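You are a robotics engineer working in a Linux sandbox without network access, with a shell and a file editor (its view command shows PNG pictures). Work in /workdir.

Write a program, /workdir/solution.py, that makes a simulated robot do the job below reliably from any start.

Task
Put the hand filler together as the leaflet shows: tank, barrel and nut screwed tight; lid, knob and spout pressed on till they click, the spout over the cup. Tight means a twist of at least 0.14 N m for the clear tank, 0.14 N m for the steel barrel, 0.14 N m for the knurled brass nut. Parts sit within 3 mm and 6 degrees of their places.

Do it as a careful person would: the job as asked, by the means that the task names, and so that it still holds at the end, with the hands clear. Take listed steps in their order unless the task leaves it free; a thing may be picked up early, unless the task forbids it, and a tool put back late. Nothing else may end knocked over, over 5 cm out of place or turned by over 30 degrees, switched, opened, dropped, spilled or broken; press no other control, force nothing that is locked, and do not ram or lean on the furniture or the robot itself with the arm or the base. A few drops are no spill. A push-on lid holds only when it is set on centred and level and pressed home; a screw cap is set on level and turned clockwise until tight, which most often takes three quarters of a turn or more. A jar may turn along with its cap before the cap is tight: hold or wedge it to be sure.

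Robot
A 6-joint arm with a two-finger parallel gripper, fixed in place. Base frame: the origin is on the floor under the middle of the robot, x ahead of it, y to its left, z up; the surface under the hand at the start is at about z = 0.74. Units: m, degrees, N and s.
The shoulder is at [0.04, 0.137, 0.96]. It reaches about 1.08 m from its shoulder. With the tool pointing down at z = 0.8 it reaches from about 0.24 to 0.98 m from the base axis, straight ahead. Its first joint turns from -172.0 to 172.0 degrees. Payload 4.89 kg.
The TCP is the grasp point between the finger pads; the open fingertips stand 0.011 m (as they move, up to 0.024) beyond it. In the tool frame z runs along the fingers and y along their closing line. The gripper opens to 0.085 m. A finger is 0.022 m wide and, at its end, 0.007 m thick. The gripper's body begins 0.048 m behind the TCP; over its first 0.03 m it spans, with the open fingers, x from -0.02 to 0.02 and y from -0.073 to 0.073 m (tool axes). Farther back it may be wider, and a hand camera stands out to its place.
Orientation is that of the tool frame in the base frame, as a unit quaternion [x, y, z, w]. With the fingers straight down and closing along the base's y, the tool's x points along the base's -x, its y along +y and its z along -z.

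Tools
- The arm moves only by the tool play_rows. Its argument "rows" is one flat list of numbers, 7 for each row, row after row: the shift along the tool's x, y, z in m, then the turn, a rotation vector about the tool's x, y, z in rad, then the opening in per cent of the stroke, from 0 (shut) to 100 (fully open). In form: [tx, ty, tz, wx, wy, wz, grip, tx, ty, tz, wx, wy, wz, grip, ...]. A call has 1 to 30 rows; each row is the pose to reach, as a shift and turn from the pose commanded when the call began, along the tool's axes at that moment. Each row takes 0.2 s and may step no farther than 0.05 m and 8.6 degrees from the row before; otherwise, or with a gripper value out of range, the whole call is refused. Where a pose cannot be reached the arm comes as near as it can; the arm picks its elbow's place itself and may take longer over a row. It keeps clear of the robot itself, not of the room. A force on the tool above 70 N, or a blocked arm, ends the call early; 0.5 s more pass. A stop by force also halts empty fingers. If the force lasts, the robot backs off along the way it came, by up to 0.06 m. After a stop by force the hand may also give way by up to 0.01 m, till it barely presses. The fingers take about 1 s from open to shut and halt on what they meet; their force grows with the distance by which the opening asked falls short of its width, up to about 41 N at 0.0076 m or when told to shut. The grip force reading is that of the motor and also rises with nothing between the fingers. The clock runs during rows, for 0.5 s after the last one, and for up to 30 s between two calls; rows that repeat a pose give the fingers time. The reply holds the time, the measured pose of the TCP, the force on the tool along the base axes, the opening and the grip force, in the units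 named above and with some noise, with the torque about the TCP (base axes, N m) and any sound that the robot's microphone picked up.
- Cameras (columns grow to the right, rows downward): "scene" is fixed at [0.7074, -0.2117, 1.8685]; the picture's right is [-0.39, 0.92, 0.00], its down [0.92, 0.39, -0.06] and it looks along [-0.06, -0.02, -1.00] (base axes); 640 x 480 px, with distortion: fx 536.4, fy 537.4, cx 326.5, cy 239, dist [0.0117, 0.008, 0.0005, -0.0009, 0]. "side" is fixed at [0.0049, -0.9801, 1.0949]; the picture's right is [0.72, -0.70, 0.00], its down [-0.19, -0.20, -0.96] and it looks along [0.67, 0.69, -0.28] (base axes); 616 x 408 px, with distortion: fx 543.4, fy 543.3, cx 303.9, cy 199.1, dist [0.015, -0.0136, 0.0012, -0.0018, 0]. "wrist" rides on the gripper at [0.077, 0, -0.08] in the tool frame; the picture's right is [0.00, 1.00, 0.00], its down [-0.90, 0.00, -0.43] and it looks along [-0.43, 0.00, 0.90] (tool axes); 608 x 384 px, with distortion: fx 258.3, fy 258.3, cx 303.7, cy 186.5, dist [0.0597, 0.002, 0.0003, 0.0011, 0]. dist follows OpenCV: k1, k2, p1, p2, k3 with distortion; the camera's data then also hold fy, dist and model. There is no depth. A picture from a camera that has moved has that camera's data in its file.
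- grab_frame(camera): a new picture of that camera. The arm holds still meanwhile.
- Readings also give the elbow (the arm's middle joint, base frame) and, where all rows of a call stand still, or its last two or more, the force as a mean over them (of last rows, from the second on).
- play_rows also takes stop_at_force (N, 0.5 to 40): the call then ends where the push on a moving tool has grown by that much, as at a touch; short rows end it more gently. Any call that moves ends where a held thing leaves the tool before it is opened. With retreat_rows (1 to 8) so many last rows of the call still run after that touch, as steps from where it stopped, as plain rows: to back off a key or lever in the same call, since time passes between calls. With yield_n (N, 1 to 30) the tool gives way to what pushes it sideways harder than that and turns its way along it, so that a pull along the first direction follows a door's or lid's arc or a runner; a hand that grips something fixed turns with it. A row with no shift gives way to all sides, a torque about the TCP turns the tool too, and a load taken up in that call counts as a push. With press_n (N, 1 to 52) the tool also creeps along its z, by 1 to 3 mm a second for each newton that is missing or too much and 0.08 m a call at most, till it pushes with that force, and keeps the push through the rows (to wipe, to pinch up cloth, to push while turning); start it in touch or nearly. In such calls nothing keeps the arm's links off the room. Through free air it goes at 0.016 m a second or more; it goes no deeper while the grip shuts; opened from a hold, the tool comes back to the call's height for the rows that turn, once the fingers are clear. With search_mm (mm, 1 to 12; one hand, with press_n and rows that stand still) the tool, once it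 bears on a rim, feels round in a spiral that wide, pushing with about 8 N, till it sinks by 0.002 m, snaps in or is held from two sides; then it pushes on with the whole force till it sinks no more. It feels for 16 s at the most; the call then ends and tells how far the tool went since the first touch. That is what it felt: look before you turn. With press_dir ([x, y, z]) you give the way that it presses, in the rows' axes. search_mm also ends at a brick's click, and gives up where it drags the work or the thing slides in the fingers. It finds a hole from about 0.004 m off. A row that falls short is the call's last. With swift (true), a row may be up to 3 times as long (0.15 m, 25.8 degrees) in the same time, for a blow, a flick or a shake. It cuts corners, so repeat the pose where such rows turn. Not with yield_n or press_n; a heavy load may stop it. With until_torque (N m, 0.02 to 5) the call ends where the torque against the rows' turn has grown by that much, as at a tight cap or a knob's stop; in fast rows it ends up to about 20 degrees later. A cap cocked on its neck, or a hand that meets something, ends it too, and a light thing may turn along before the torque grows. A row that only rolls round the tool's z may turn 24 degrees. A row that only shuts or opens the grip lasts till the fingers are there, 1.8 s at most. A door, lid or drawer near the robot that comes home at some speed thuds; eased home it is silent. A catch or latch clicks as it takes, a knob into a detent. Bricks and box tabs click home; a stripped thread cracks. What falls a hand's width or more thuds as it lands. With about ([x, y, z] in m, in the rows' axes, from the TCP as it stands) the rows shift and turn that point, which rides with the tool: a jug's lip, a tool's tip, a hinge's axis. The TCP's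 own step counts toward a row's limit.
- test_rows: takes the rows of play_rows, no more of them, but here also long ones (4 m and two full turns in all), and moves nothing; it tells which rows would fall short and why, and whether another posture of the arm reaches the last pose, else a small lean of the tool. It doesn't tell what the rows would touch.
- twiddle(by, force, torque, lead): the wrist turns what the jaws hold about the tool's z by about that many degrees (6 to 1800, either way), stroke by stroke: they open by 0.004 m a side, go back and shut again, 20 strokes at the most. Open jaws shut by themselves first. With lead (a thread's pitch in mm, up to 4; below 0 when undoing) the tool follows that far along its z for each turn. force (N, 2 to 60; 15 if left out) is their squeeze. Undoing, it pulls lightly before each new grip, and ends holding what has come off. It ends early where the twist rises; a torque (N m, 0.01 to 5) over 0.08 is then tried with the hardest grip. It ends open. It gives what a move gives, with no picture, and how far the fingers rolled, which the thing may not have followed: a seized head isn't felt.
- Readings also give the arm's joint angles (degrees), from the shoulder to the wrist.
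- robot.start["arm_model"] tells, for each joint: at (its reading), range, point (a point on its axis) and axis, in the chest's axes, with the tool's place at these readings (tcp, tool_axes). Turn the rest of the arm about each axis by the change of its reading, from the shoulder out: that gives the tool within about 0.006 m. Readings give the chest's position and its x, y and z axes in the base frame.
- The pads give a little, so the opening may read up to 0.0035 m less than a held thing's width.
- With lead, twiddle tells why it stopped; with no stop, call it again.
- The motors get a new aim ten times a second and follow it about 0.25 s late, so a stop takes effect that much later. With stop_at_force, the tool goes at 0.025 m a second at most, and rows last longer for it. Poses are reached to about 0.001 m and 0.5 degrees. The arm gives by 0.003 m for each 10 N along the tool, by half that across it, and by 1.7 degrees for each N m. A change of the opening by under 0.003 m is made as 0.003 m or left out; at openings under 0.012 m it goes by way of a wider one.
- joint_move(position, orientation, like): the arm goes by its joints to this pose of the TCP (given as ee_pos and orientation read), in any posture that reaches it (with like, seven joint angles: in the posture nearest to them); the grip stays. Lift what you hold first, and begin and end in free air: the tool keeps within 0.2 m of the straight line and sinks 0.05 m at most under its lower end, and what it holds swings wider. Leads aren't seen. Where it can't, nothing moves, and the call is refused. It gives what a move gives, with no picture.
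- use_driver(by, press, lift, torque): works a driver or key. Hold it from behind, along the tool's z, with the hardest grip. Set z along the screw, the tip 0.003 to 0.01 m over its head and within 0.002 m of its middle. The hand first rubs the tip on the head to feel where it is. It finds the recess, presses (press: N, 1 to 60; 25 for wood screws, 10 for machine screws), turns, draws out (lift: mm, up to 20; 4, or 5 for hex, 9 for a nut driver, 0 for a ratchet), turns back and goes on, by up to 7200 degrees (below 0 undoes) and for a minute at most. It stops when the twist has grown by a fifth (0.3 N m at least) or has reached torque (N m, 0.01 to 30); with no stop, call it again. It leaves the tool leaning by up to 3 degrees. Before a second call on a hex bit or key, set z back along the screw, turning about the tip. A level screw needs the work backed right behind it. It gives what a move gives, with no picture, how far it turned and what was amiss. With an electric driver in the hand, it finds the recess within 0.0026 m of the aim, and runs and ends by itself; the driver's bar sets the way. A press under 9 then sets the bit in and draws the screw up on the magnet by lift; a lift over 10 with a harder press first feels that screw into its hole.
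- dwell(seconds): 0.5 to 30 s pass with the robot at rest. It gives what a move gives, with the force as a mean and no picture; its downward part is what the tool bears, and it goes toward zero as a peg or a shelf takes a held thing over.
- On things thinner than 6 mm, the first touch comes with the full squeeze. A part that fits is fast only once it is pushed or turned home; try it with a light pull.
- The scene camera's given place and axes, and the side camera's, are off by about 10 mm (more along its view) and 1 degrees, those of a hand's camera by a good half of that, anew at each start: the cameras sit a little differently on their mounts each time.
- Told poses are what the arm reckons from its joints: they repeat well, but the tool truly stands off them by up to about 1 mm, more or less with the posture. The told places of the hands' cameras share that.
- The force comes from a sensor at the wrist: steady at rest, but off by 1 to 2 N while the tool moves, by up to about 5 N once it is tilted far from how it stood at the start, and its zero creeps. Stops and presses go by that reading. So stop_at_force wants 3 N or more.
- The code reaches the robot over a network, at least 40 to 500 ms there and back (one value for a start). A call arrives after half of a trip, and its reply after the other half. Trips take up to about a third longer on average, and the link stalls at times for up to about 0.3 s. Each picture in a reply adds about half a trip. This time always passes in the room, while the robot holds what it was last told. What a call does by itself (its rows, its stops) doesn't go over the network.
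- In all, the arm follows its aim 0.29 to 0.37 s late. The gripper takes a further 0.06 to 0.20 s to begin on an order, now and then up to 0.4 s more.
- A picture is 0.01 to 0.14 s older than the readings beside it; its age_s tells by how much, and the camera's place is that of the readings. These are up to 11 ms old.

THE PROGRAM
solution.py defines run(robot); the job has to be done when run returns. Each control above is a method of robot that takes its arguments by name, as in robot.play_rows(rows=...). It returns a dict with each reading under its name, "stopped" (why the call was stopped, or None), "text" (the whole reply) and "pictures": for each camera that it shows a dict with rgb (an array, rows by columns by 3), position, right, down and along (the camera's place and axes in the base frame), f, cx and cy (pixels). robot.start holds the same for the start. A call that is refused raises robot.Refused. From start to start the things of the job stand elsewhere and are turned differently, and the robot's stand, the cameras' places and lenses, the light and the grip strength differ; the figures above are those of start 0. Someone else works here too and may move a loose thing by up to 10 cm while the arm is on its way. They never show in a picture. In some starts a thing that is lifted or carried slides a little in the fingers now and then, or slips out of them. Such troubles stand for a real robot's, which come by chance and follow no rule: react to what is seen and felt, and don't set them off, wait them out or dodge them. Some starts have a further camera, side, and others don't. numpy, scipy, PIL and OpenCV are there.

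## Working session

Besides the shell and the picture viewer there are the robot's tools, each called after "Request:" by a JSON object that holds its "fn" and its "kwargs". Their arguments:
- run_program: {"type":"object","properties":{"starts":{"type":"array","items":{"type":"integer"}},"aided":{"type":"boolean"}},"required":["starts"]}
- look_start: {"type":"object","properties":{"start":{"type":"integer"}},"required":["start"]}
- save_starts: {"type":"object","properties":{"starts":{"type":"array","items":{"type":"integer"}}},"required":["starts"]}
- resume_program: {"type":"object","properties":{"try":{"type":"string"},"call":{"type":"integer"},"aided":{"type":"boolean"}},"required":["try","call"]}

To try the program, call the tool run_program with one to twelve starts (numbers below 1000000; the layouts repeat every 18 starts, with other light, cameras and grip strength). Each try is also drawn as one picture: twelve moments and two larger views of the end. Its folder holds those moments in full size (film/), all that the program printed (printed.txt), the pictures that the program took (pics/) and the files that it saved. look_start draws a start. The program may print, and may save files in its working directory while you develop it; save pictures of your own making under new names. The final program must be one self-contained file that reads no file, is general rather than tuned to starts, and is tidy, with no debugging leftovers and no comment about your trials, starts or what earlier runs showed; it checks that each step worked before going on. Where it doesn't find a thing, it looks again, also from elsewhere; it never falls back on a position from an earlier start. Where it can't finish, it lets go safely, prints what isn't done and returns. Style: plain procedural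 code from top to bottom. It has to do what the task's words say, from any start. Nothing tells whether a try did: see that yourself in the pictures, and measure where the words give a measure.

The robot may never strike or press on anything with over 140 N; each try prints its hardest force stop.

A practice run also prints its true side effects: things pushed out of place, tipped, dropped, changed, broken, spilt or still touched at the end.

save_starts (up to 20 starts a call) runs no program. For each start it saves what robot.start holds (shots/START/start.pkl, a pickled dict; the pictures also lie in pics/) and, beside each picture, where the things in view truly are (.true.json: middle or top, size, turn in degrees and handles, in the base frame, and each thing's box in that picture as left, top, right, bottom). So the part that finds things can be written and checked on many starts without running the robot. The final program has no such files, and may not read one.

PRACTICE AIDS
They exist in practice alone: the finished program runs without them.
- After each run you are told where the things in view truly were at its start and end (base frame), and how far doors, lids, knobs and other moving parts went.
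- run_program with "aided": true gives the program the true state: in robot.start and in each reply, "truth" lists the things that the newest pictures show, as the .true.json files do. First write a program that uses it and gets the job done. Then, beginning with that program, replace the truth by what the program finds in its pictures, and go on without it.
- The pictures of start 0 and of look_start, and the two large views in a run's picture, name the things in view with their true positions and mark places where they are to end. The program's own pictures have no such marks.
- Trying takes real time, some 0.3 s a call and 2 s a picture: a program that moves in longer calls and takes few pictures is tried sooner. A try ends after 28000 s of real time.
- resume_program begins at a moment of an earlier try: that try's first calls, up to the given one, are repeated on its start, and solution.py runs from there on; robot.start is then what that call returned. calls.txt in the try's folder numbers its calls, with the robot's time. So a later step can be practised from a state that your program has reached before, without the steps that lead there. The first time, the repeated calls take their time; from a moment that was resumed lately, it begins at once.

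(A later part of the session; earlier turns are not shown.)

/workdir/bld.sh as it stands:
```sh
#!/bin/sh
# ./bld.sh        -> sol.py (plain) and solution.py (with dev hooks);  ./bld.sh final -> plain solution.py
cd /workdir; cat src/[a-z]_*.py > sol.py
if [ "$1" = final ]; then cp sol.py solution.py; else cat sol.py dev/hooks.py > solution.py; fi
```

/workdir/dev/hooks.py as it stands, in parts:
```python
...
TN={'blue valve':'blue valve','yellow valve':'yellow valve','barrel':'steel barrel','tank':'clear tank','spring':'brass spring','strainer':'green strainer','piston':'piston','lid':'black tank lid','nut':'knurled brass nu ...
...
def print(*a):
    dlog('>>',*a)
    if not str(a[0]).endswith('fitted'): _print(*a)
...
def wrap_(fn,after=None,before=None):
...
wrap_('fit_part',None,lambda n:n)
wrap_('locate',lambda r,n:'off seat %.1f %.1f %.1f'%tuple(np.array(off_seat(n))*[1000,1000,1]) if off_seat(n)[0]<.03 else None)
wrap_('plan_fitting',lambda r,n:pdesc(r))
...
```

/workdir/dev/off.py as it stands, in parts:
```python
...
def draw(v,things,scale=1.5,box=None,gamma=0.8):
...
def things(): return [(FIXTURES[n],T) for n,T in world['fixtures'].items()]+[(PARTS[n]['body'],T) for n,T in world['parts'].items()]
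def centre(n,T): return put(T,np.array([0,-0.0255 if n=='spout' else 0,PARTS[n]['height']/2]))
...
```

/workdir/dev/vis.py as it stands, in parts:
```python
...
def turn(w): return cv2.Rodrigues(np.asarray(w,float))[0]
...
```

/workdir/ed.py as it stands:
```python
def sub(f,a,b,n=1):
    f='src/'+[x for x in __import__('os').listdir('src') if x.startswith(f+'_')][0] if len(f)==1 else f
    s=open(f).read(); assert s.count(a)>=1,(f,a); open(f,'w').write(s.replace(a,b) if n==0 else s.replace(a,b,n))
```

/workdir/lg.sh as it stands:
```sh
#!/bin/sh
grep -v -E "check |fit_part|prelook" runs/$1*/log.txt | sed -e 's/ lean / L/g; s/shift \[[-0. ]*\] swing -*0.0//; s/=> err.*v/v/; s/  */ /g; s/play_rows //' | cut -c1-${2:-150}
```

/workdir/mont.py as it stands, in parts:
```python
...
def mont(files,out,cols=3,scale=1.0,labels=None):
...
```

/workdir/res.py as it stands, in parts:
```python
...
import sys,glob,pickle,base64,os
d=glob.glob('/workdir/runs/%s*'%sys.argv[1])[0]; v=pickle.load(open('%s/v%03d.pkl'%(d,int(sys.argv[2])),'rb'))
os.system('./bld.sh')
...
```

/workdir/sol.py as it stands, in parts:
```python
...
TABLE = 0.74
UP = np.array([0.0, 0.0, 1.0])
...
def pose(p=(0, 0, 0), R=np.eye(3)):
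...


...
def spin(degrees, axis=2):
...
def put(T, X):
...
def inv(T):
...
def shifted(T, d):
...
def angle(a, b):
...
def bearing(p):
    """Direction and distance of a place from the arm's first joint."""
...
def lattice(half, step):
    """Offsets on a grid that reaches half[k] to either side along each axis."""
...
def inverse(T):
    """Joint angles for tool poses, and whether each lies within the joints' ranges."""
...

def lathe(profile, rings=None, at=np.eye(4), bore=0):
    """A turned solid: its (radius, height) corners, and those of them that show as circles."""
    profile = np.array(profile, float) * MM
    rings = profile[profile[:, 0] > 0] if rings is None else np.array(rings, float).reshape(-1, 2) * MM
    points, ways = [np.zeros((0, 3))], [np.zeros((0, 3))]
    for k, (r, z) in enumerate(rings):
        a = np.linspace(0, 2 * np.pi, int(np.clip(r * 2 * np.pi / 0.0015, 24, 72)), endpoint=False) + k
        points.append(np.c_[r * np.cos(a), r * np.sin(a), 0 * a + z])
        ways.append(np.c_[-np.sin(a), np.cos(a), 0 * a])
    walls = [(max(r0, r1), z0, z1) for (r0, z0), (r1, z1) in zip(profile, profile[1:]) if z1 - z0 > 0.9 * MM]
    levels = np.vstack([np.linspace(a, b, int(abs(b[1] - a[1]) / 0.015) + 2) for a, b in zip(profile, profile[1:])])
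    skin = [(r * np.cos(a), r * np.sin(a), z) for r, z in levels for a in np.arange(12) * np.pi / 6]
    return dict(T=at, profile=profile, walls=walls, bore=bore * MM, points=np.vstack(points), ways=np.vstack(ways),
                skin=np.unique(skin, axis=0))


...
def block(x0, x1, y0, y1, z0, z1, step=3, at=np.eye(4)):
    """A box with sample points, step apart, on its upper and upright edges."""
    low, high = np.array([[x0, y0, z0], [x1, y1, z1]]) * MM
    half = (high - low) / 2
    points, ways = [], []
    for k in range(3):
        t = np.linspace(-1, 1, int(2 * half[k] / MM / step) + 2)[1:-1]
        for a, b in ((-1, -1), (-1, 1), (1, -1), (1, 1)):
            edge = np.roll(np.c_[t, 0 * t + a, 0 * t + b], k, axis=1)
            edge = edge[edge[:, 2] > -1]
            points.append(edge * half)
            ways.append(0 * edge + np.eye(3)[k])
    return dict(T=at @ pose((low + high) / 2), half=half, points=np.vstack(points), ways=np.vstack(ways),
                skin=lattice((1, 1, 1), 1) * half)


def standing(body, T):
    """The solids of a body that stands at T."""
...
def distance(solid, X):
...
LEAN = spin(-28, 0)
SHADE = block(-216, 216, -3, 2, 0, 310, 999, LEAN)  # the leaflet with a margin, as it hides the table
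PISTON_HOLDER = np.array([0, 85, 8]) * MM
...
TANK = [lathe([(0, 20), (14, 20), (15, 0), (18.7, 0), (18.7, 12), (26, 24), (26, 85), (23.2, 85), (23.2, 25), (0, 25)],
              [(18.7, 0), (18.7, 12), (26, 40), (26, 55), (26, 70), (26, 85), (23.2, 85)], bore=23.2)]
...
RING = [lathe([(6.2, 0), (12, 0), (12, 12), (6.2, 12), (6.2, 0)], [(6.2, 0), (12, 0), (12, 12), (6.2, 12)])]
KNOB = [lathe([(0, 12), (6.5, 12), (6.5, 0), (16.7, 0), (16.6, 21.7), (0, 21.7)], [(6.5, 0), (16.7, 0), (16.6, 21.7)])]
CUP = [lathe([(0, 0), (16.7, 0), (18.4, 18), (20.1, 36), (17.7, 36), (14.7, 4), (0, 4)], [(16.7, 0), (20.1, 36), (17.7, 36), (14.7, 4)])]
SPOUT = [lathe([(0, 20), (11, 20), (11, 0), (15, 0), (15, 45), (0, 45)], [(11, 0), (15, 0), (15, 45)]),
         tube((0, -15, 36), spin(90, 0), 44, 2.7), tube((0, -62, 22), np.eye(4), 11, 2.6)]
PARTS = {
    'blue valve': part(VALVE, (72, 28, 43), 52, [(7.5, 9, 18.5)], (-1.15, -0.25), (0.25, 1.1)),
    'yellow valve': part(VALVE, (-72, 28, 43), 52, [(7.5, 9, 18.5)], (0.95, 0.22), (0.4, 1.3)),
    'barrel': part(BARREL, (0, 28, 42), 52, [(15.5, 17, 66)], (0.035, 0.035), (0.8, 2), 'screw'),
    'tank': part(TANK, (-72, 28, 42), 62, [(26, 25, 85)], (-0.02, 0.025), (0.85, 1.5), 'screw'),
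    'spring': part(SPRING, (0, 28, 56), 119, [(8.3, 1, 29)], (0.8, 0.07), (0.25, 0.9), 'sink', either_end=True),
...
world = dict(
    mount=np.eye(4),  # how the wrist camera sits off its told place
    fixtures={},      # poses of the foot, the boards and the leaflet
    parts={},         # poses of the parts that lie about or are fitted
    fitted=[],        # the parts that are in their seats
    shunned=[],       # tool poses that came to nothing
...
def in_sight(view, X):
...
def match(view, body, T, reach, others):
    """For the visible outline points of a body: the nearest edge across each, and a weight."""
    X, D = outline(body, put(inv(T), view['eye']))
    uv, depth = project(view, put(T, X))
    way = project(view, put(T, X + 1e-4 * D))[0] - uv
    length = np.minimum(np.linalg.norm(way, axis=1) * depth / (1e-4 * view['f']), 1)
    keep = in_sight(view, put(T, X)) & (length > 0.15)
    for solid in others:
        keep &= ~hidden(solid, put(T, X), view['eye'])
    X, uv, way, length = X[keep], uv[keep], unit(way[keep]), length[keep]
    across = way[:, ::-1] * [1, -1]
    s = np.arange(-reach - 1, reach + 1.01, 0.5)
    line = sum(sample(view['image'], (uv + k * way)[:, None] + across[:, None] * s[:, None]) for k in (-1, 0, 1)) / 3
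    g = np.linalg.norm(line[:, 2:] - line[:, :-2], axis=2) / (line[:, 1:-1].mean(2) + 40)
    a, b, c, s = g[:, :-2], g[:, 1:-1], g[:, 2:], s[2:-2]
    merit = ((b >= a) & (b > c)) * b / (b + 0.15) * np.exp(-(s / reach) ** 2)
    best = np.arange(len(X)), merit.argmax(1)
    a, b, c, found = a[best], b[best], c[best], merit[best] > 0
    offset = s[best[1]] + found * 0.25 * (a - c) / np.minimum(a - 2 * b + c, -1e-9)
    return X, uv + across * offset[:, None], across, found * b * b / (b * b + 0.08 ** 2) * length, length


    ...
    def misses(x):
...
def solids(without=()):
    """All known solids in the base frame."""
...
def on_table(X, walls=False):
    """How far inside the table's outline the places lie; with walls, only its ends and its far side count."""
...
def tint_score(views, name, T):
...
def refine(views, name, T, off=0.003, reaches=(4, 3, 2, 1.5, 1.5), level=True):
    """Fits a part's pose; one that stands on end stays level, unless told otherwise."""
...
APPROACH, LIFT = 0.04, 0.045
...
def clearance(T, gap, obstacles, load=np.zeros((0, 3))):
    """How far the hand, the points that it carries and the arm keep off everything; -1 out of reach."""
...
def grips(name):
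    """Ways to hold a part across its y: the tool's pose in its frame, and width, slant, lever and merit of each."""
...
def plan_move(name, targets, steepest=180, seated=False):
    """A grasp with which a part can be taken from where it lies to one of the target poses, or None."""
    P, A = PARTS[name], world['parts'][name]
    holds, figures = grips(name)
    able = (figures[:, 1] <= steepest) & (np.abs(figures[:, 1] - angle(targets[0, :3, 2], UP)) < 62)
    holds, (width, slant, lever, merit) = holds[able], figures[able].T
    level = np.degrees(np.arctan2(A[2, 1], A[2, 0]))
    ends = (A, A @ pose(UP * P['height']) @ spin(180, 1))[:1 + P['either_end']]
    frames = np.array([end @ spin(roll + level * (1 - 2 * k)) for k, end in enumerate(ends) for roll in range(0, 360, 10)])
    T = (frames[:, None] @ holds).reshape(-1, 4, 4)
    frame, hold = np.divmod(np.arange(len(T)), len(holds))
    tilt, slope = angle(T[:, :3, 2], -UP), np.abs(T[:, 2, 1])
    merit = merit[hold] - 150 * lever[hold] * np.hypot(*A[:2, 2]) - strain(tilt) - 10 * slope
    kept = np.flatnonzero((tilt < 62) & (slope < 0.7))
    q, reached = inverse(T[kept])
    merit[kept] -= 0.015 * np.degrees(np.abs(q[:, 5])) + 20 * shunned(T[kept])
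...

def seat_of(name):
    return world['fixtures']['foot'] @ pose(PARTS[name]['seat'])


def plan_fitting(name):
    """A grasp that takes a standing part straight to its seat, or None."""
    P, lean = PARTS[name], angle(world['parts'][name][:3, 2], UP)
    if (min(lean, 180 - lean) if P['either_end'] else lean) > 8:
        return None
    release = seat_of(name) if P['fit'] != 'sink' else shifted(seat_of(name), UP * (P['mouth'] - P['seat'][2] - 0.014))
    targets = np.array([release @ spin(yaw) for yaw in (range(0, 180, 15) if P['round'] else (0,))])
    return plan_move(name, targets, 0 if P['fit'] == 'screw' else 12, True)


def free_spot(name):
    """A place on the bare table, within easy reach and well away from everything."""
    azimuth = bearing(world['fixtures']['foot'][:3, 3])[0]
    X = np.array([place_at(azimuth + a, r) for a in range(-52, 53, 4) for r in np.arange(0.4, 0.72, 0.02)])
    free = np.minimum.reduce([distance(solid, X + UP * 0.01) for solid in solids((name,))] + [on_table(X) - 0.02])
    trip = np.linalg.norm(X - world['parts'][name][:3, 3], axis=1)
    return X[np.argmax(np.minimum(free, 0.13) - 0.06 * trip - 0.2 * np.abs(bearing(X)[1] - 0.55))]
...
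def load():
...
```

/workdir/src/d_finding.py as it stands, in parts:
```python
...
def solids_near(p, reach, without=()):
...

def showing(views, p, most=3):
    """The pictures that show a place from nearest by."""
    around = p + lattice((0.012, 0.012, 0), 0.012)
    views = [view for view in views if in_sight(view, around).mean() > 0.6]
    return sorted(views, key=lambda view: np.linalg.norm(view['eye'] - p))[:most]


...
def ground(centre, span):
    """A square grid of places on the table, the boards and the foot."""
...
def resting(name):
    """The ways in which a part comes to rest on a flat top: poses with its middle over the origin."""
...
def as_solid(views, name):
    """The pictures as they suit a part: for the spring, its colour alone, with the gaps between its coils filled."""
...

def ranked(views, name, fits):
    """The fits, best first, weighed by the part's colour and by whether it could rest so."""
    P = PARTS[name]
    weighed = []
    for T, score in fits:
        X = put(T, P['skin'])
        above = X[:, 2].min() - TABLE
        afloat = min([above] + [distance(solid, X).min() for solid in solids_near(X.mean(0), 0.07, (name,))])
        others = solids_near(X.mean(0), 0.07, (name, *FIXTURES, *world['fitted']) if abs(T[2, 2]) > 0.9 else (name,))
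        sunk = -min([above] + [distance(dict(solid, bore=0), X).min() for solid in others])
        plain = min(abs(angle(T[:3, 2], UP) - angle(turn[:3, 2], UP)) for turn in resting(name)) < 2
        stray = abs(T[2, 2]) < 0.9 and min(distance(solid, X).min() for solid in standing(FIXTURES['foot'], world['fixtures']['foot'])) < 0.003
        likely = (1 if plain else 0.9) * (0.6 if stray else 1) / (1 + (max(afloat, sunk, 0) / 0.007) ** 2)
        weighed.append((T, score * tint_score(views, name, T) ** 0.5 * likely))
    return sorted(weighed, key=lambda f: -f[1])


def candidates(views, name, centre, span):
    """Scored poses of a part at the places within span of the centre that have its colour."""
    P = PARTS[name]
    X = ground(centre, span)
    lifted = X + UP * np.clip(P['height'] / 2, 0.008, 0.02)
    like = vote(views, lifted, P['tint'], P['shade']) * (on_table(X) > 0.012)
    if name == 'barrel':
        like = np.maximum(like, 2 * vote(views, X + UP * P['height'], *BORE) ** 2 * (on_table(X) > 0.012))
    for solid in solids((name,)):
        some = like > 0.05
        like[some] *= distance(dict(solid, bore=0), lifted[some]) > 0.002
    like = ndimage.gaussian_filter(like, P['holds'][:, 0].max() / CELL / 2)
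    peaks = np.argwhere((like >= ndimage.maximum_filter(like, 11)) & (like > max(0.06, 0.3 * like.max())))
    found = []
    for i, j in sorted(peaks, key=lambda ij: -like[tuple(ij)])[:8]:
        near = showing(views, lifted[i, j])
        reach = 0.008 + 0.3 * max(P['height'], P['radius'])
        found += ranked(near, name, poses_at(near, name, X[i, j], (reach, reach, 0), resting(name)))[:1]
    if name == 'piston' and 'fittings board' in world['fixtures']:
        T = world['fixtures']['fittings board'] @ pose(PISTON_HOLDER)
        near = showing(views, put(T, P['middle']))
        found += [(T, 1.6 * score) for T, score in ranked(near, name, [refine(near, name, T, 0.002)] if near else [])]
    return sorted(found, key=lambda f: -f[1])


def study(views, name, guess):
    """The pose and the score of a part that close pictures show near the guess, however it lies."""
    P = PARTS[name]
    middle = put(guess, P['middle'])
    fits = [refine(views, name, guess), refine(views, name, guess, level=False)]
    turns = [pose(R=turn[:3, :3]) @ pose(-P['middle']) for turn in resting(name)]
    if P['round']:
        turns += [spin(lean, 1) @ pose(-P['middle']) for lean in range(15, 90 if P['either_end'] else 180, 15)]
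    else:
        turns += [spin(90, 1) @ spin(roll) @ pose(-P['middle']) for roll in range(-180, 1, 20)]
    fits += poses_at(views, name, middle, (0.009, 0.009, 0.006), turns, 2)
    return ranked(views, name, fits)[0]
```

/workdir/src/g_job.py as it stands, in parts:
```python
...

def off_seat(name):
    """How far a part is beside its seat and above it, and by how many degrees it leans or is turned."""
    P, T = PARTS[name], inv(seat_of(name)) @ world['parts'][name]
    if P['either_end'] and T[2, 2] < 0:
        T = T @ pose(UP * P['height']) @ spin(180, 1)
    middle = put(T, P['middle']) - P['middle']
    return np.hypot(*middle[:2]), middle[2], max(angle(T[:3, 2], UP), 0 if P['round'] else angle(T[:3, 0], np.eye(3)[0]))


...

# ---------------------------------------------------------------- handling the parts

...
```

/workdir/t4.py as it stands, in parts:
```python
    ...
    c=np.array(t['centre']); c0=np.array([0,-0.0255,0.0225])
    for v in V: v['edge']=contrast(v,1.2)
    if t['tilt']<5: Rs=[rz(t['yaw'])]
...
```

View /workdir/v/a.png

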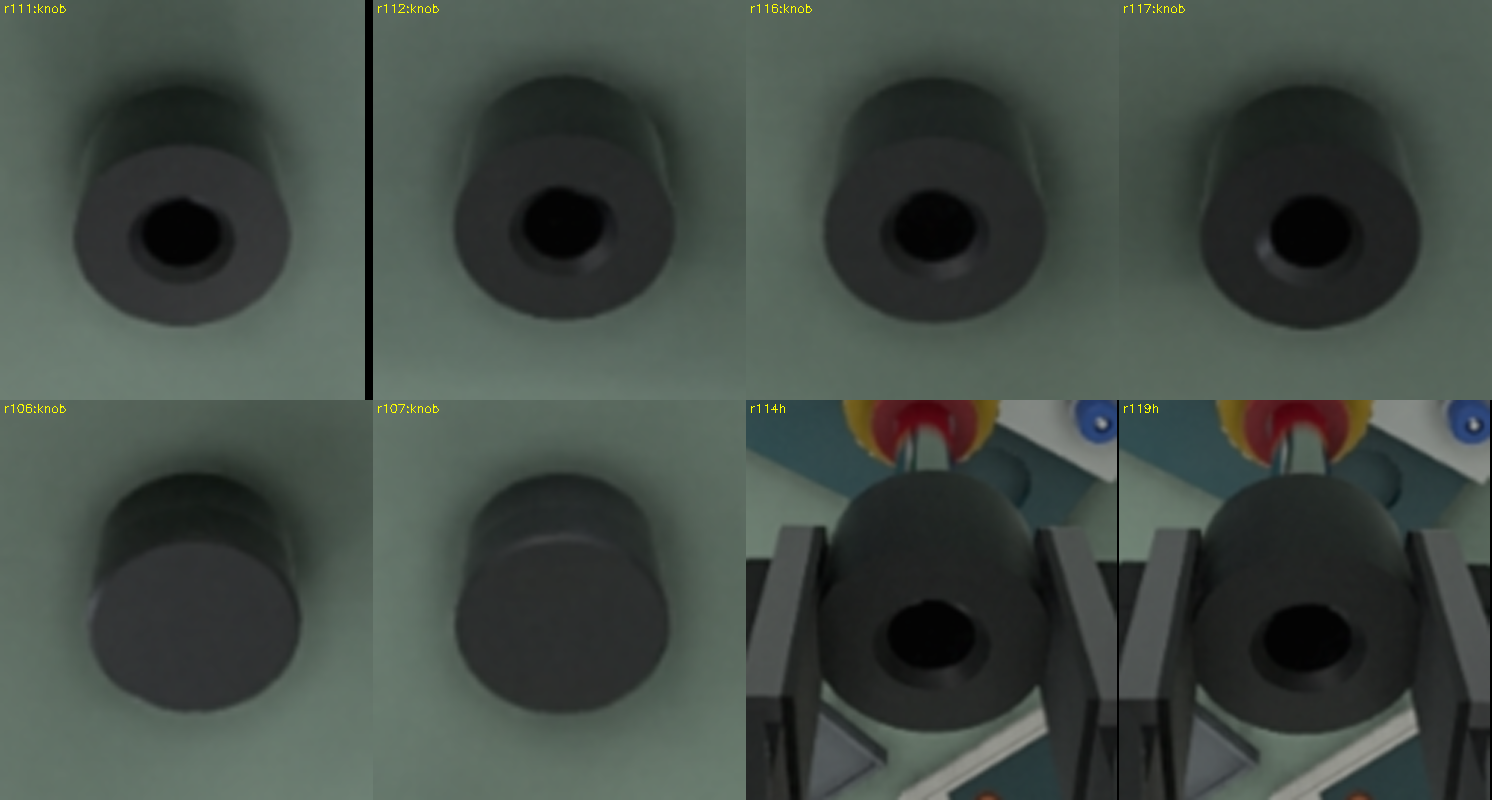

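```bash
cd /workdir && cat > t21.py <<'E'
from dev.off import *
d='runs/026_start115'; world.update(pk(d+'/v035.pkl')['world']); vs=[load(d+'/v%03d.pkl'%n) for n in (34,35)]
name='barrel'; A=world['parts'][name]; P=PARTS[name]
print(bearing(put(A,P['middle'])), np.degrees(np.arctan2(A[1,2],A[0,2])), on_table(put(A,P['middle']),True))
holds,fig=grips(name); level=np.degrees(np.arctan2(A[2,1],A[2,0]))
frames=np.array([A@spin(r+level) for r in range(0,360,5)]); T=(frames[:,None]@holds).reshape(-1,4,4); h=np.arange(len(T))%len(holds)
tilt,slope=angle(T[:,:3,2],-UP),np.abs(T[:,2,1]); k=np.flatnonzero((tilt<80)&inverse(T)[1]); print(len(k), 'min slope',np.degrees(np.arcsin(slope[k].min())),'min tilt',tilt[k].min())
k=k[inverse(shifted(T[k],UP*LIFT))[1]]; c=clearance(T[k],0.031+0.006,solids((name,)))
for i in np.argsort(-c)[:5]: print(c[i],tilt[k[i]],np.degrees(np.arcsin(slope[k[i]])),fig[h[k[i]]],np.degrees(inverse(T[k[i]])[0]))
d='runs/026_start109'
for n in range(1,15):
    v=pk(d+'/v%03d.pkl'%n)
world.update(pk(d+'/v015.pkl')['world']); print('spout belief',world['parts']['spout'][:3,3], on_table(np.array([0.747,0.795,0.75])), world['edge'].round(2).tolist())
vs=[load(d+'/v%03d.pkl'%n) for n in range(3,11)]
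ims=[draw(v,things(),1.2) for v in vs if in_sight(v,np.array([[0.747,0.795,0.75]]))[0]]
world.update(pk(d+'/v121.pkl')['world']); ims.append(draw(load(d+'/v120.pkl'),[(SPOUT,world['parts']['spout'])],1.2))
mont(ims,'v/a.png',2)
E
OMP_NUM_THREADS=1 python t21.py
```

```text
(np.float64(-40.66454256087095), np.float64(1.062682994526322)) -112.58012635084924 0.020503651383963373
2718 min slope 34.99479205775658 min tilt 39.18027350120409
0.0008680284331159866 39.18027350120409 34.99479205775658 [  0.031  110.       0.018    4.9091] [[ -46.0399   87.6974   13.5226  140.1272   95.0346 -108.5941]]
0.0008680284331158756 39.18027350120411 34.994792057756584 [  0.031  110.       0.018    4.9091] [[-46.0399  87.6974  13.5226 140.1272  95.0346  71.4059]]
0.0007294598946757997 39.18027350120409 34.99479205775658 [  0.031  110.       0.0102   5.9649] [[ -46.5479   89.195    10.4022  138.5381   94.7154 -108.9907]]
0.0007294598946757997 39.18027350120411 34.994792057756584 [  0.031  110.       0.0102   5.9649] [[-46.5479  89.195   10.4022 138.5381  94.7154  71.0093]]
0.0002283193378907262 40.00886338547327 39.99375910491686 [ 0.031  90.      0.018   5.2027] [[ -51.3454   85.5621   18.0206  139.6334   71.3284 -112.3048]]
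spout belief [0.7163 0.7894 0.7533] 0.048019927748568 [[0.949999988079071, 0.6399999856948853], [0.9100000262260437, 0.699999988079071], [0.7300000190734863, 0.8799999952316284], [0.5699999928474426, 0.9700000286102295], [0.0, 0.9800000190734863], [-0.28999999165534973, 0.9800000190734863], [-0.30000001192092896, 0.9700000286102295], [-0.3100000023841858, 0.9599999785423279], [-0.3100000023841858, 0.5400000214576721], [-0.30000001192092896, 0.47999998927116394], [-0.25, 0.28999999165534973], [-0.23999999463558197, 0.25], [-0.20999999344348907, 0.23000000417232513], [0.2800000011920929, 0.17000000178813934], [0.9300000071525574, 0.17000000178813934], [0.949999988079071, 0.1899999976158142]]
```

View /workdir/v/a.png

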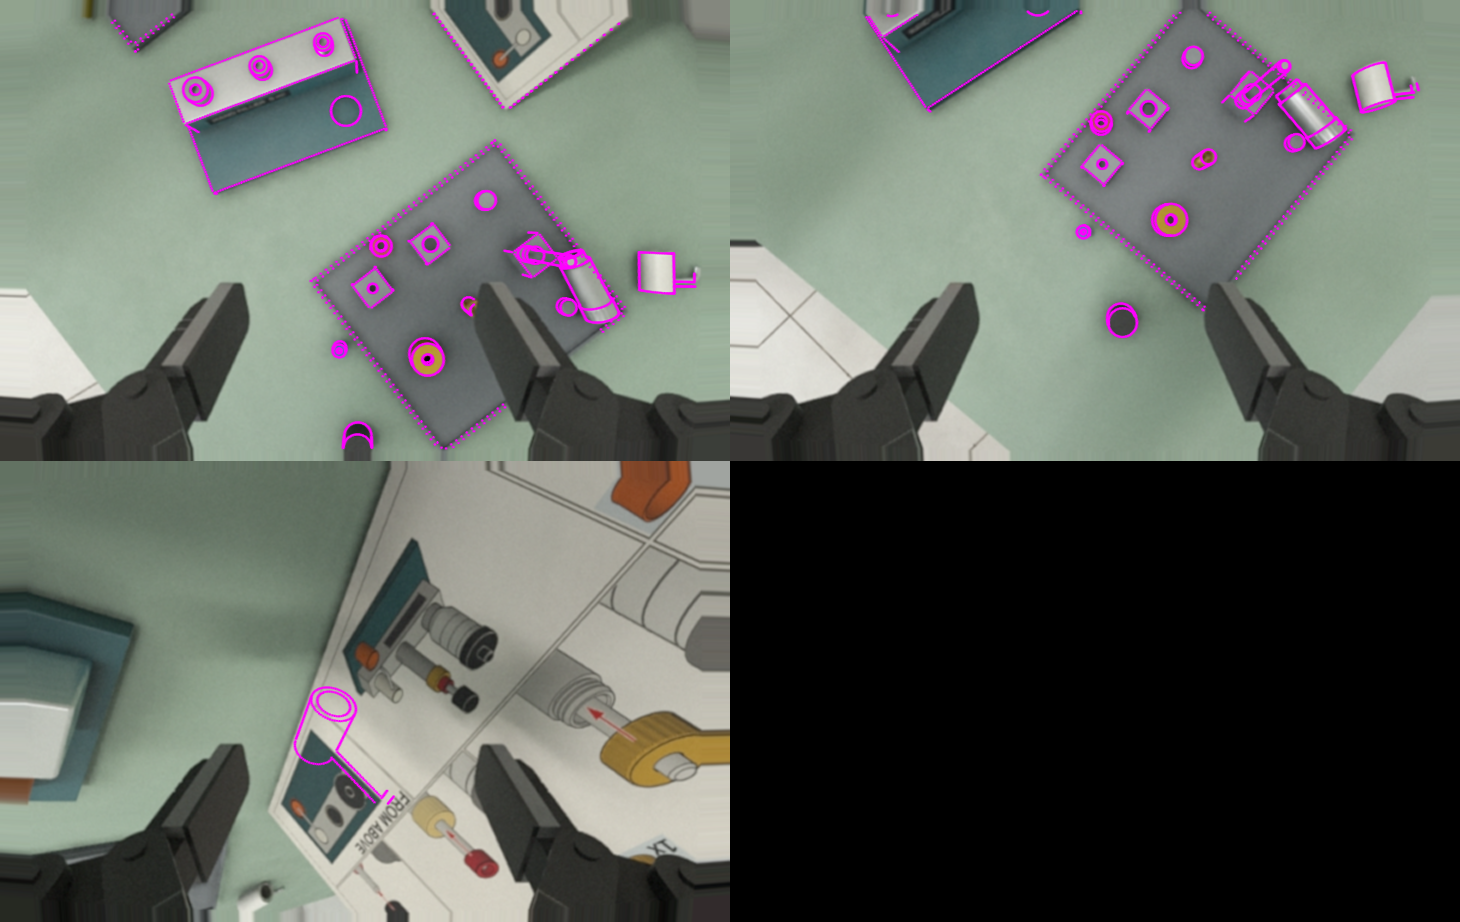

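```bash
cd /workdir && grep -n -E "survey|find_|study -> spout" runs/026_start109/log.txt | head -16 | cut -c1-170; grep -c survey runs/026*/log.txt | tr '\n' ' '; grep -h -B4 "survey (0" runs/026*/log.txt | grep -E "study|check|>>" | cut -c1-120 | head -40
```

```text
1:   2     4  find_fixture -> foot 0.50 err [-1.6 -1.6 -0. ] 
2:   4     7  find_fixture -> foot 0.50 err [-2.2 -1.9  0. ] 
3:  20    23  find_fixture -> leaflet 0.64  
5:  29    41  find_fixture -> leaflet 0.65 err [ -1.7 -94.4   0. ] 
6:  29    41  find_fixture -> parts board 0.47  (7s)
7:  29    41  find_fixture -> fittings board 0.49 err [-0.3 -0.1  0. ] (8s)
8:  29    41  find_parts -> cup:1 lid:1 strainer:1 ring:1 nut:3 knob:2 blue valve:1 yellow valve:2 spout:6 tank:2 barrel:5 piston:8 spring:1 (30s)
75: 135   386   survey (0,)
77: 151   409    find_fixture -> parts board 0.46 err [-0.2 -0.8  0. ] 
78: 151   409    find_fixture -> fittings board 0.50  
79: 151   409    find_parts -> cup:1 lid:2 strainer:1 ring:1 nut:2 knob:2 spout:7 tank:1 piston:7 spring:1 (20s)
82: 155   448   survey (1,)
84: 172   470    find_fixture -> parts board 0.43 err [-0.6 -0.3  0. ] 
85: 172   470    find_fixture -> fittings board 0.52  
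86: 172   470    find_parts -> cup:1 lid:1 strainer:1 ring:1 nut:2 knob:2 spout:8 tank:4 piston:7 spring:2 (16s)
231: 399  1147   study -> spout 0.21 err [-457.1    2.    -0.6] lean 90/90 v120 
runs/026_start108/log.txt:0 runs/026_start109/log.txt:2 runs/026_start110/log.txt:3 runs/026_start111/log.txt:0 runs/026_start114/log.txt:0 runs/026_start115/log.txt:0 runs/026_start120/log.txt:0 runs/026_start121/log.txt:0  135   386   study -> tank 0.16 err [0.6 0.7 1.7] lean 1/0 v42 
 135   386   study -> tank 0.16 err [0.9 1.9 0.3] lean 0/0 v42 
 129   403   study -> tank 0.14 err [0.1 0.4 1.2] lean 0/0 v42 
 129   403   study -> tank 0.15 err [0.2 0.8 1.3] lean 0/0 v42 
 129   403   study -> tank 0.00 err [143.8  89.2   6.5] lean 180/0 v42 
```

```bash
cd /workdir && ./lg.sh 026_start110 | grep -E "study -> tank|survey|tank: f" | head -30; cat > t21.py <<'E'
from dev.off import *
d='runs/026_start109'; world.update(pk(d+'/v041.pkl')['world'])
ims=[draw(load(d+'/v%03d.pkl'%n),[],400,put(world['parts']['tank'],PARTS['tank']['skin']*1.2)) for n in (41,42)]
ims+=[draw(load(d+'/v%03d.pkl'%n),[(TANK,world['parts']['tank'])],400,put(world['parts']['tank'],PARTS['tank']['skin']*1.2)) for n in (41,42)]
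d='runs/026_start110'; world.update(pk(d+'/v041.pkl')['world'])
ims+=[draw(load(d+'/v%03d.pkl'%n),[],400,put(world['parts']['tank'],PARTS['tank']['skin']*1.2)) for n in (41,42)]
vs=[load(d+'/v%03d.pkl'%n) for n in (41,42)]; T,s=refine(vs,'tank',world['parts']['tank']); print(s,tint_score(vs,'tank',T))
ims+=[draw(v,[(TANK,T)],400,put(T,PARTS['tank']['skin']*1.2)) for v in vs]
mont(ims,'v/a.png',4)
E
OMP_NUM_THREADS=1 python t21.py
```

```text
 111 353 study -> tank 0.44 err [-0.5 1.2 -0.1] L90/90 v38 
 129 403 study -> tank 0.14 err [0.1 0.4 1.2] L0/0 v42 
 129 403 study -> tank 0.15 err [0.2 0.8 1.3] L0/0 v42 
 129 403 study -> tank 0.00 err [143.8 89.2 6.5] L180/0 v42 
 129 403 survey (0,)
 151 476 study -> tank 0.15 err [0.1 0.3 1.1] L0/0 v52 
 151 476 study -> tank 0.15 err [0.1 0.3 1.1] L0/0 v52 
 151 476 study -> tank 0.09 err [110.3 120.1 -10.4] L89/0 v52 
 156 496 study -> tank 0.10 err [422.7 -31.2 35.7] L180/0 v54 
 156 496 study -> tank 0.16 err [420.8 -67.8 41.3] L179/0 v54 
 156 496 study -> tank 0.12 err [422.4 -32.3 41.6] L179/0 v54 
 156 496 survey (1,)
 177 563 study -> tank 0.11 err [-1.4 1.3 -0.8] L0/0 v64 
 177 563 study -> tank 0.14 err [-0.4 0.5 1.3] L0/0 v64 
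 177 563 study -> tank 0.07 err [112.4 119. -10.2] L89/0 v64 
 181 576 study -> tank 0.06 err [417.2 -42.4 36.7] L165/0 v66 
 181 576 study -> tank 0.13 err [305.2 75.9 6.5] L180/0 v66 
 181 576 study -> tank 0.18 err [256. 18.4 -3.9] L105/0 v66 
 185 592 study -> tank 0.05 err [246.3 21.3 2.4] L136/0 v68 
 185 592 study -> tank 0.11 err [399.9 182.2 -11.1] L92/0 v68 
 185 592 study -> tank 0.07 err [186. 69.3 -6. ] L90/0 v68 
 185 592 survey (2,)
 206 668 study -> tank 0.15 err [ 0.2 -0.3 1. ] L1/0 v78 
 206 668 study -> tank 0.14 err [0.1 0.9 1.6] L0/0 v78 
 206 668 study -> tank 0.05 err [ 91.2 100.8 -13.2] L91/0 v78 
 223 782 study -> tank 0.24 err [-0.3 -0.4 0.4] L1/0 v82 
 223 782 >> tank: fitted
0.2053153208146058 0.46311372171766063
```

View /workdir/v/a.png

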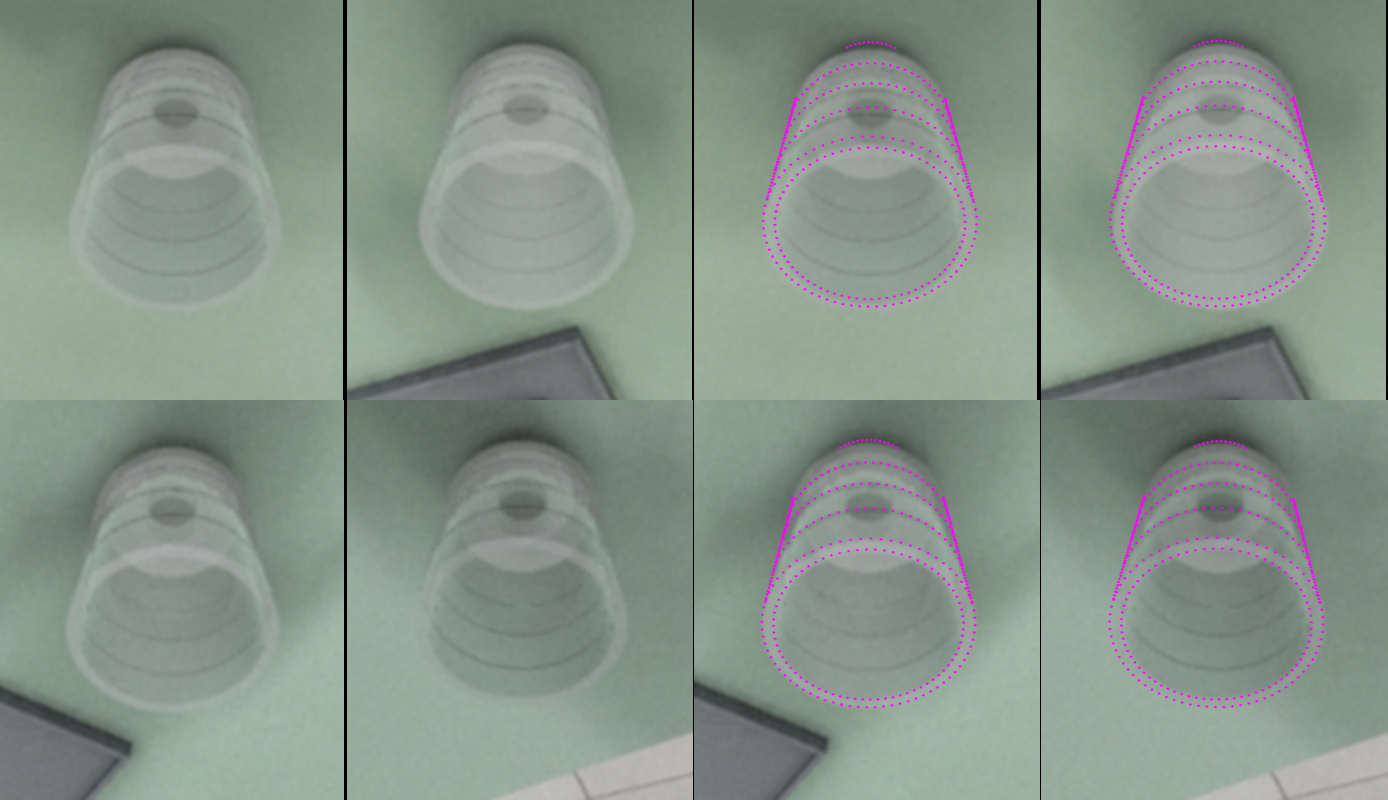

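```bash
cd /workdir && python - <<'E'
from ed import sub
sub('b',"SHADE = block(-216, 216, -3, 2, 0, 310, 999, LEAN)  # the leaflet with a margin, as it hides the table","SHADE = block(-216, 216, -3, 150, 0, 310, 999, LEAN)  # the leaflet with a margin, and the space that it hides")
sub('b',"KNOB = [lathe([(0, 12), (6.5, 12), (6.5, 0), (16.7, 0), (16.6, 21.7), (0, 21.7)], [(6.5, 0), (16.7, 0), (16.6, 21.7)])]",
"KNOB = [lathe([(0, 12), (6.1, 12), (6.1, 2), (8.2, 0), (16.7, 0), (16.6, 21.7), (0, 21.7)],\n              [(6.1, 2), (8.2, 0), (16.7, 0), (16.6, 21.7)])]")
# off_seat / at_seat become pure functions of a pose
s=open('src/g_job.py').read()
a=s.index('def off_seat'); b=s.index('# ---------------------------------------------------------------- handling')
s=s[:a]+s[b:]; open('src/g_job.py','w').write(s.replace("\n\n\n\n# ----","\n\n\n# ----"))
sub('e','''def seat_of(name):
    return world['fixtures']['foot'] @ pose(PARTS[name]['seat'])


''','')
sub('d','''def showing(''','''def seat_of(name):
    return world['fixtures']['foot'] @ pose(PARTS[name]['seat'])


def turned_over(name, T):
    return T @ pose(UP * PARTS[name]['height']) @ spin(180, 1)


def at_seat(name, above=0.012, T=None):
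    """Whether a part sits in its seat, or no more than so far above it. The piston has play in the barrel."""
    P, play = PARTS[name], 2 if name == 'piston' else 1
    T = inv(seat_of(name)) @ (world['parts'][name] if T is None else T)
    if P['either_end'] and T[2, 2] < 0:
        T = turned_over(name, T)
    off = (put(T, P['middle']) - P['middle']) / play
    lean = max(angle(T[:3, 2], UP) / play, 0 if P['round'] else angle(T[:3, 0], np.eye(3)[0]))
    return np.hypot(*off[:2]) < 0.003 and -0.003 < off[2] < above and lean < 6


def showing(''')
sub('e',"(A, A @ pose(UP * P['height']) @ spin(180, 1))[:","(A, turned_over(name, A))[:")
s=open('src/d_finding.py').read()
a=s.index('def ranked'); b=s.index('def candidates')
s=s[:a]+'''def could_rest(name, T):
    """How believable a pose is: a part neither floats nor sinks into other things, and mostly lies flat."""
    X = put(T, PARTS[name]['skin'])
    upright, above = abs(T[2, 2]) > 0.9, X[:, 2].min() - TABLE
    afloat = min([above] + [distance(solid, X).min() for solid in solids_near(X.mean(0), 0.07, (name,))])
    holding = ['parts board', 'fittings board'] if upright else []
    if upright and np.linalg.norm((T - seat_of(name))[:2, 3]) < 0.008 and X[:, 2].min() > seat_of(name)[2, 3] - 0.004:
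        holding += ['foot', *world['fitted']]
    others = solids_near(X.mean(0), 0.07, (name, *holding)) + standing([SHADE], world['fixtures']['leaflet'])
    sunk = -min([above] + [distance(dict(solid, bore=0), X).min() for solid in others])
    flat = min(abs(angle(T[:3, 2], UP) - angle(turn[:3, 2], UP)) for turn in resting(name)) < 2
    on_foot = 'foot' not in holding and ground(X.mean(0), 0)[0, 0, 2] > TABLE + 0.009
    return (1 if flat else 0.9) * (0.7 if on_foot else 1) / (1 + (max(afloat, sunk, 0) / 0.007) ** 2)


def ranked(views, name, fits):
    """The fits, best first, weighed by the part's colour and by whether it could rest so."""
    return sorted([(T, score * tint_score(views, name, T) ** 0.5 * could_rest(name, T)) for T, score in fits], key=lambda f: -f[1])


'''+s[b:]
s=s.replace('''    return ranked(views, name, fits)[0]''','''    T, score = ranked(views, name, fits)[0]
    both = [(T, score)] + ranked(views, name, [refine(views, name, turned_over(name, T))])
    return max((f for f in both if f[1] >= 0.7 * score), key=lambda f: explained(views, name, f[0]))''')
s=s.replace('''def study(''','''def explained(views, name, T):
    """How much of the pictures' edges a pose accounts for, less a share of those that it misses."""
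    matches = [match(view, PARTS[name]['body'], T, 1.5, ()) for view in as_solid(views, name)]
    return sum(strength.sum() - 0.2 * length.sum() for *_, strength, length in matches)


def study(''')
open('src/d_finding.py','w').write(s)
sub('c',"found * b * b / (b * b + 0.08 ** 2) * length, length","found * b * b / (b * b + body[0]['contrast'] ** 2) * length, length")
sub('a',"def lathe(profile, rings=None, at=np.eye(4), bore=0):","def lathe(profile, rings=None, at=np.eye(4), bore=0, contrast=0.08):")
sub('a',"skin=np.unique(skin, axis=0))","skin=np.unique(skin, axis=0), contrast=contrast)")
sub('a',"skin=lattice((1, 1, 1), 1) * half)","skin=lattice((1, 1, 1), 1) * half, contrast=0.08)")
sub('dev/hooks.py',"wrap_('locate',lambda r,n:'off seat %.1f %.1f %.1f'%tuple(np.array(off_seat(n))*[1000,1000,1]) if off_seat(n)[0]<.03 else None)",
"wrap_('locate',lambda r,n:'off seat %s'%((inv(seat_of(n))@world['parts'][n])[:3,3]*1000) if np.linalg.norm((seat_of(n)-world['parts'][n])[:2,3])<.03 else None)")
E
./bld.sh; cat > t22.py <<'E'
"""true and false study scores on close looks of runs: t22.py part nparts contrast-json runs..."""
from dev.off import *
import re,json
k,n=int(sys.argv[1]),int(sys.argv[2]); C=json.loads(sys.argv[3]); out=[]
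for nm,c in C.items():
    for s in PARTS[nm]['body']: s['contrast']=c
dirs=[d for r in sys.argv[4:] for d in sorted(glob.glob('runs/%s*'%r))]
rng=np.random.default_rng(0)
for d in dirs[k::n]:
    seen=set()
    for l in open(d+'/log.txt'):
        m=re.search(r'study -> ([a-z ]+) \d.* v(\d+)',l)
        if not m or (m[1],m[2]) in seen or len(seen)>45: continue
        seen.add((m[1],m[2])); name,v=m[1],int(m[2]); world.update(pk(d+'/v%03d.pkl'%v)['world'])
        vs=[load(d+'/v%03d.pkl'%j) for j in (v-1,v)]; tr={**vs[0]['truth'],**vs[1]['truth']}
        if name not in world['parts']: continue
        G=world['parts'][name]; t=tr.get(TN[name]); p=put(G,PARTS[name]['middle'])
        T,s=study(vs,name,G); e=np.linalg.norm(centre(name,T)-t['centre'])*1000 if t else 999
        lean=angle(T[:3,2],UP); dl=abs(lean-t['tilt']) if t else 0
        if PARTS[name]['either_end']: dl=min(dl,abs(180-lean-t['tilt'])) if t else 0
        e0=np.linalg.norm(centre(name,G)-t['centre'])*1000 if t else 999
        out.append(('T' if e0<15 else 'F',name,s,e,dl,d[5:],v))
        if len(seen)%3==0:
            for other in ('barrel','tank','spout','piston',rng.choice(['knob','lid','spring','nut','yellow valve'])):
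                if other==name or (TN[other] in tr and np.linalg.norm(np.array(tr[TN[other]]['centre'])-p)<0.25) or other in world['fitted']: continue
                f=[study(vs,other,T)[1] for T,_ in candidates(vs,other,p,0.12)[:1] if np.linalg.norm(T[:3,3]-p)<0.2]
                out.append(('F',other,max(f+[0]),999,0,d[5:],v))
pickle.dump(out,open('sc%d.pkl'%k,'wb'))
E
cat > t22r.py <<'E'
from dev.off import *
O=pk('sc0.pkl')+pk('sc1.pkl')
for n in PARTS:
    t=sorted(o[2] for o in O if o[:2]==('T',n)); f=sorted(o[2] for o in O if o[:2]==('F',n))
    print('%-12s true n=%d'%(n,len(t)),np.round(t[:4],2),'med %.2f'%np.median(t),'| false n=%d'%len(f),np.round(f[-4:],2))
print([o[1:] for o in O if o[0]=='T' and (o[3]>3.5 or o[4]>5)])
print([(o[1],round(o[2],2))+o[5:] for o in O if o[0]=='F' and o[2]>0.2])
E
cat > par.sh <<'E'
#!/bin/sh
s=$1; shift; export OMP_NUM_THREADS=1; python $s 0 2 "$@" & python $s 1 2 "$@"; wait
E
chmod +x par.sh; time ./par.sh t22.py '{"tank":0.035,"barrel":0.06,"piston":0.06}' 026; python t22r.py
```

```text
blue valve   true n=16 [0.32 0.35 0.35 0.36] med 0.40 | false n=0 []
yellow valve true n=20 [0.4  0.42 0.44 0.46] med 0.52 | false n=3 [0. 0. 0.]
barrel       true n=40 [0.26 0.3  0.31 0.31] med 0.38 | false n=15 [0.12 0.12 0.12 0.14]
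tank         true n=27 [0.21 0.24 0.25 0.26] med 0.38 | false n=33 [0.18 0.19 0.2  0.24]
spring       true n=11 [0.3  0.32 0.33 0.37] med 0.39 | false n=9 [0.   0.07 0.13 0.14]
strainer     true n=15 [0.25 0.3  0.32 0.37] med 0.41 | false n=2 [0. 0.]
piston       true n=22 [0.23 0.26 0.27 0.27] med 0.30 | false n=51 [0.27 0.33 0.35 0.42]
lid          true n=18 [0.36 0.37 0.38 0.38] med 0.43 | false n=6 [0.   0.   0.1  0.14]
nut          true n=14 [0.45 0.45 0.46 0.48] med 0.54 | false n=8 [0 0 0 0]
ring         true n=16 [0.35 0.35 0.39 0.4 ] med 0.48 | false n=1 [0.]
knob         true n=24 [0.28 0.4  0.4  0.41] med 0.50 | false n=26 [0.51 0.52 0.53 0.54]
cup          true n=15 [0.48 0.54 0.55 0.56] med 0.61 | false n=1 [0.]
spout        true n=21 [0.33 0.35 0.37 0.38] med 0.50 | false n=86 [0.53 0.53 0.55 0.6 ]
[('spring', np.float64(0.2977702353989105), np.float64(3.852365549340751), np.float64(0.0), '026_start108', 48), ('spout', np.float64(0.3530931298793911), np.float64(37.241942504589645), np.float64(0.30541898671854995), '026_start110', 113), ('spout', np.float64(0.6235276845033902), np.float64(14.155992216608542), np.float64(0.2193536307127033), '026_start120', 95)]
[('spout', np.float64(0.22), '026_start108', 32), ('piston', np.float64(0.27), '026_start108', 42), (np.str_('knob'), np.float64(0.29), '026_start108', 63), ('spout', np.float64(0.53), '026_start110', 32), ('piston', np.float64(0.35), '026_start110', 32), ('spout', np.float64(0.44), '026_start110', 116), ('spout', np.float64(0.53), '026_start110', 136), ('piston', np.float64(0.22), '026_start114', 22), ('piston', np.float64(0.21), '026_start114', 32), ('piston', np.float64(0.26), '026_start114', 42), ('piston', np.float64(0.21), '026_start114', 61), ('spout', np.float64(0.23), '026_start114', 67), ('piston',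 np.float64(0.21), '026_start114', 67), ('piston', np.float64(0.21), '026_start120', 37), ('spout', np.float64(0.23), '026_start120', 47), ('piston', np.float64(0.21), '026_start120', 60), ('spout', np.float64(0.6), '026_start120', 107), ('piston', np.float64(0.33), '026_start109', 38), ('spout', np.float64(0.27), '026_start109', 78), ('piston', np.float64(0.21), '026_start109', 78), ('piston', np.float64(0.24), '026_start111', 43), ('piston', np.float64(0.42), '026_start111', 53), ('knob', np.float64(0.5), '026_start111', 127), ('knob', np.float64(0.54), '026_start111', 132), ('knob', np.float64(0.52), '026_start111', 137), ('knob', np.float64(0.51), '026_start111', 142), ('knob', np.float64(0.53), '026_start111', 152), ('tank', np.float64(0.2), '026_start115', 45), ('tank', np.float64(0.24), '026_start115', 51), ('piston', np.float64(0.21), '026_start121', 22), ('piston', np.float64(0.25), '026_start121', 27), ('spout', np.float64(0.39), '026_start121', 41), ('piston', np.float64(0.24), '026_start121', 41), ('spout', np.float64(0.55), '026_start121', 123)]
real	8m40.553s
user	16m48.305s
sys	0m5.511s
```

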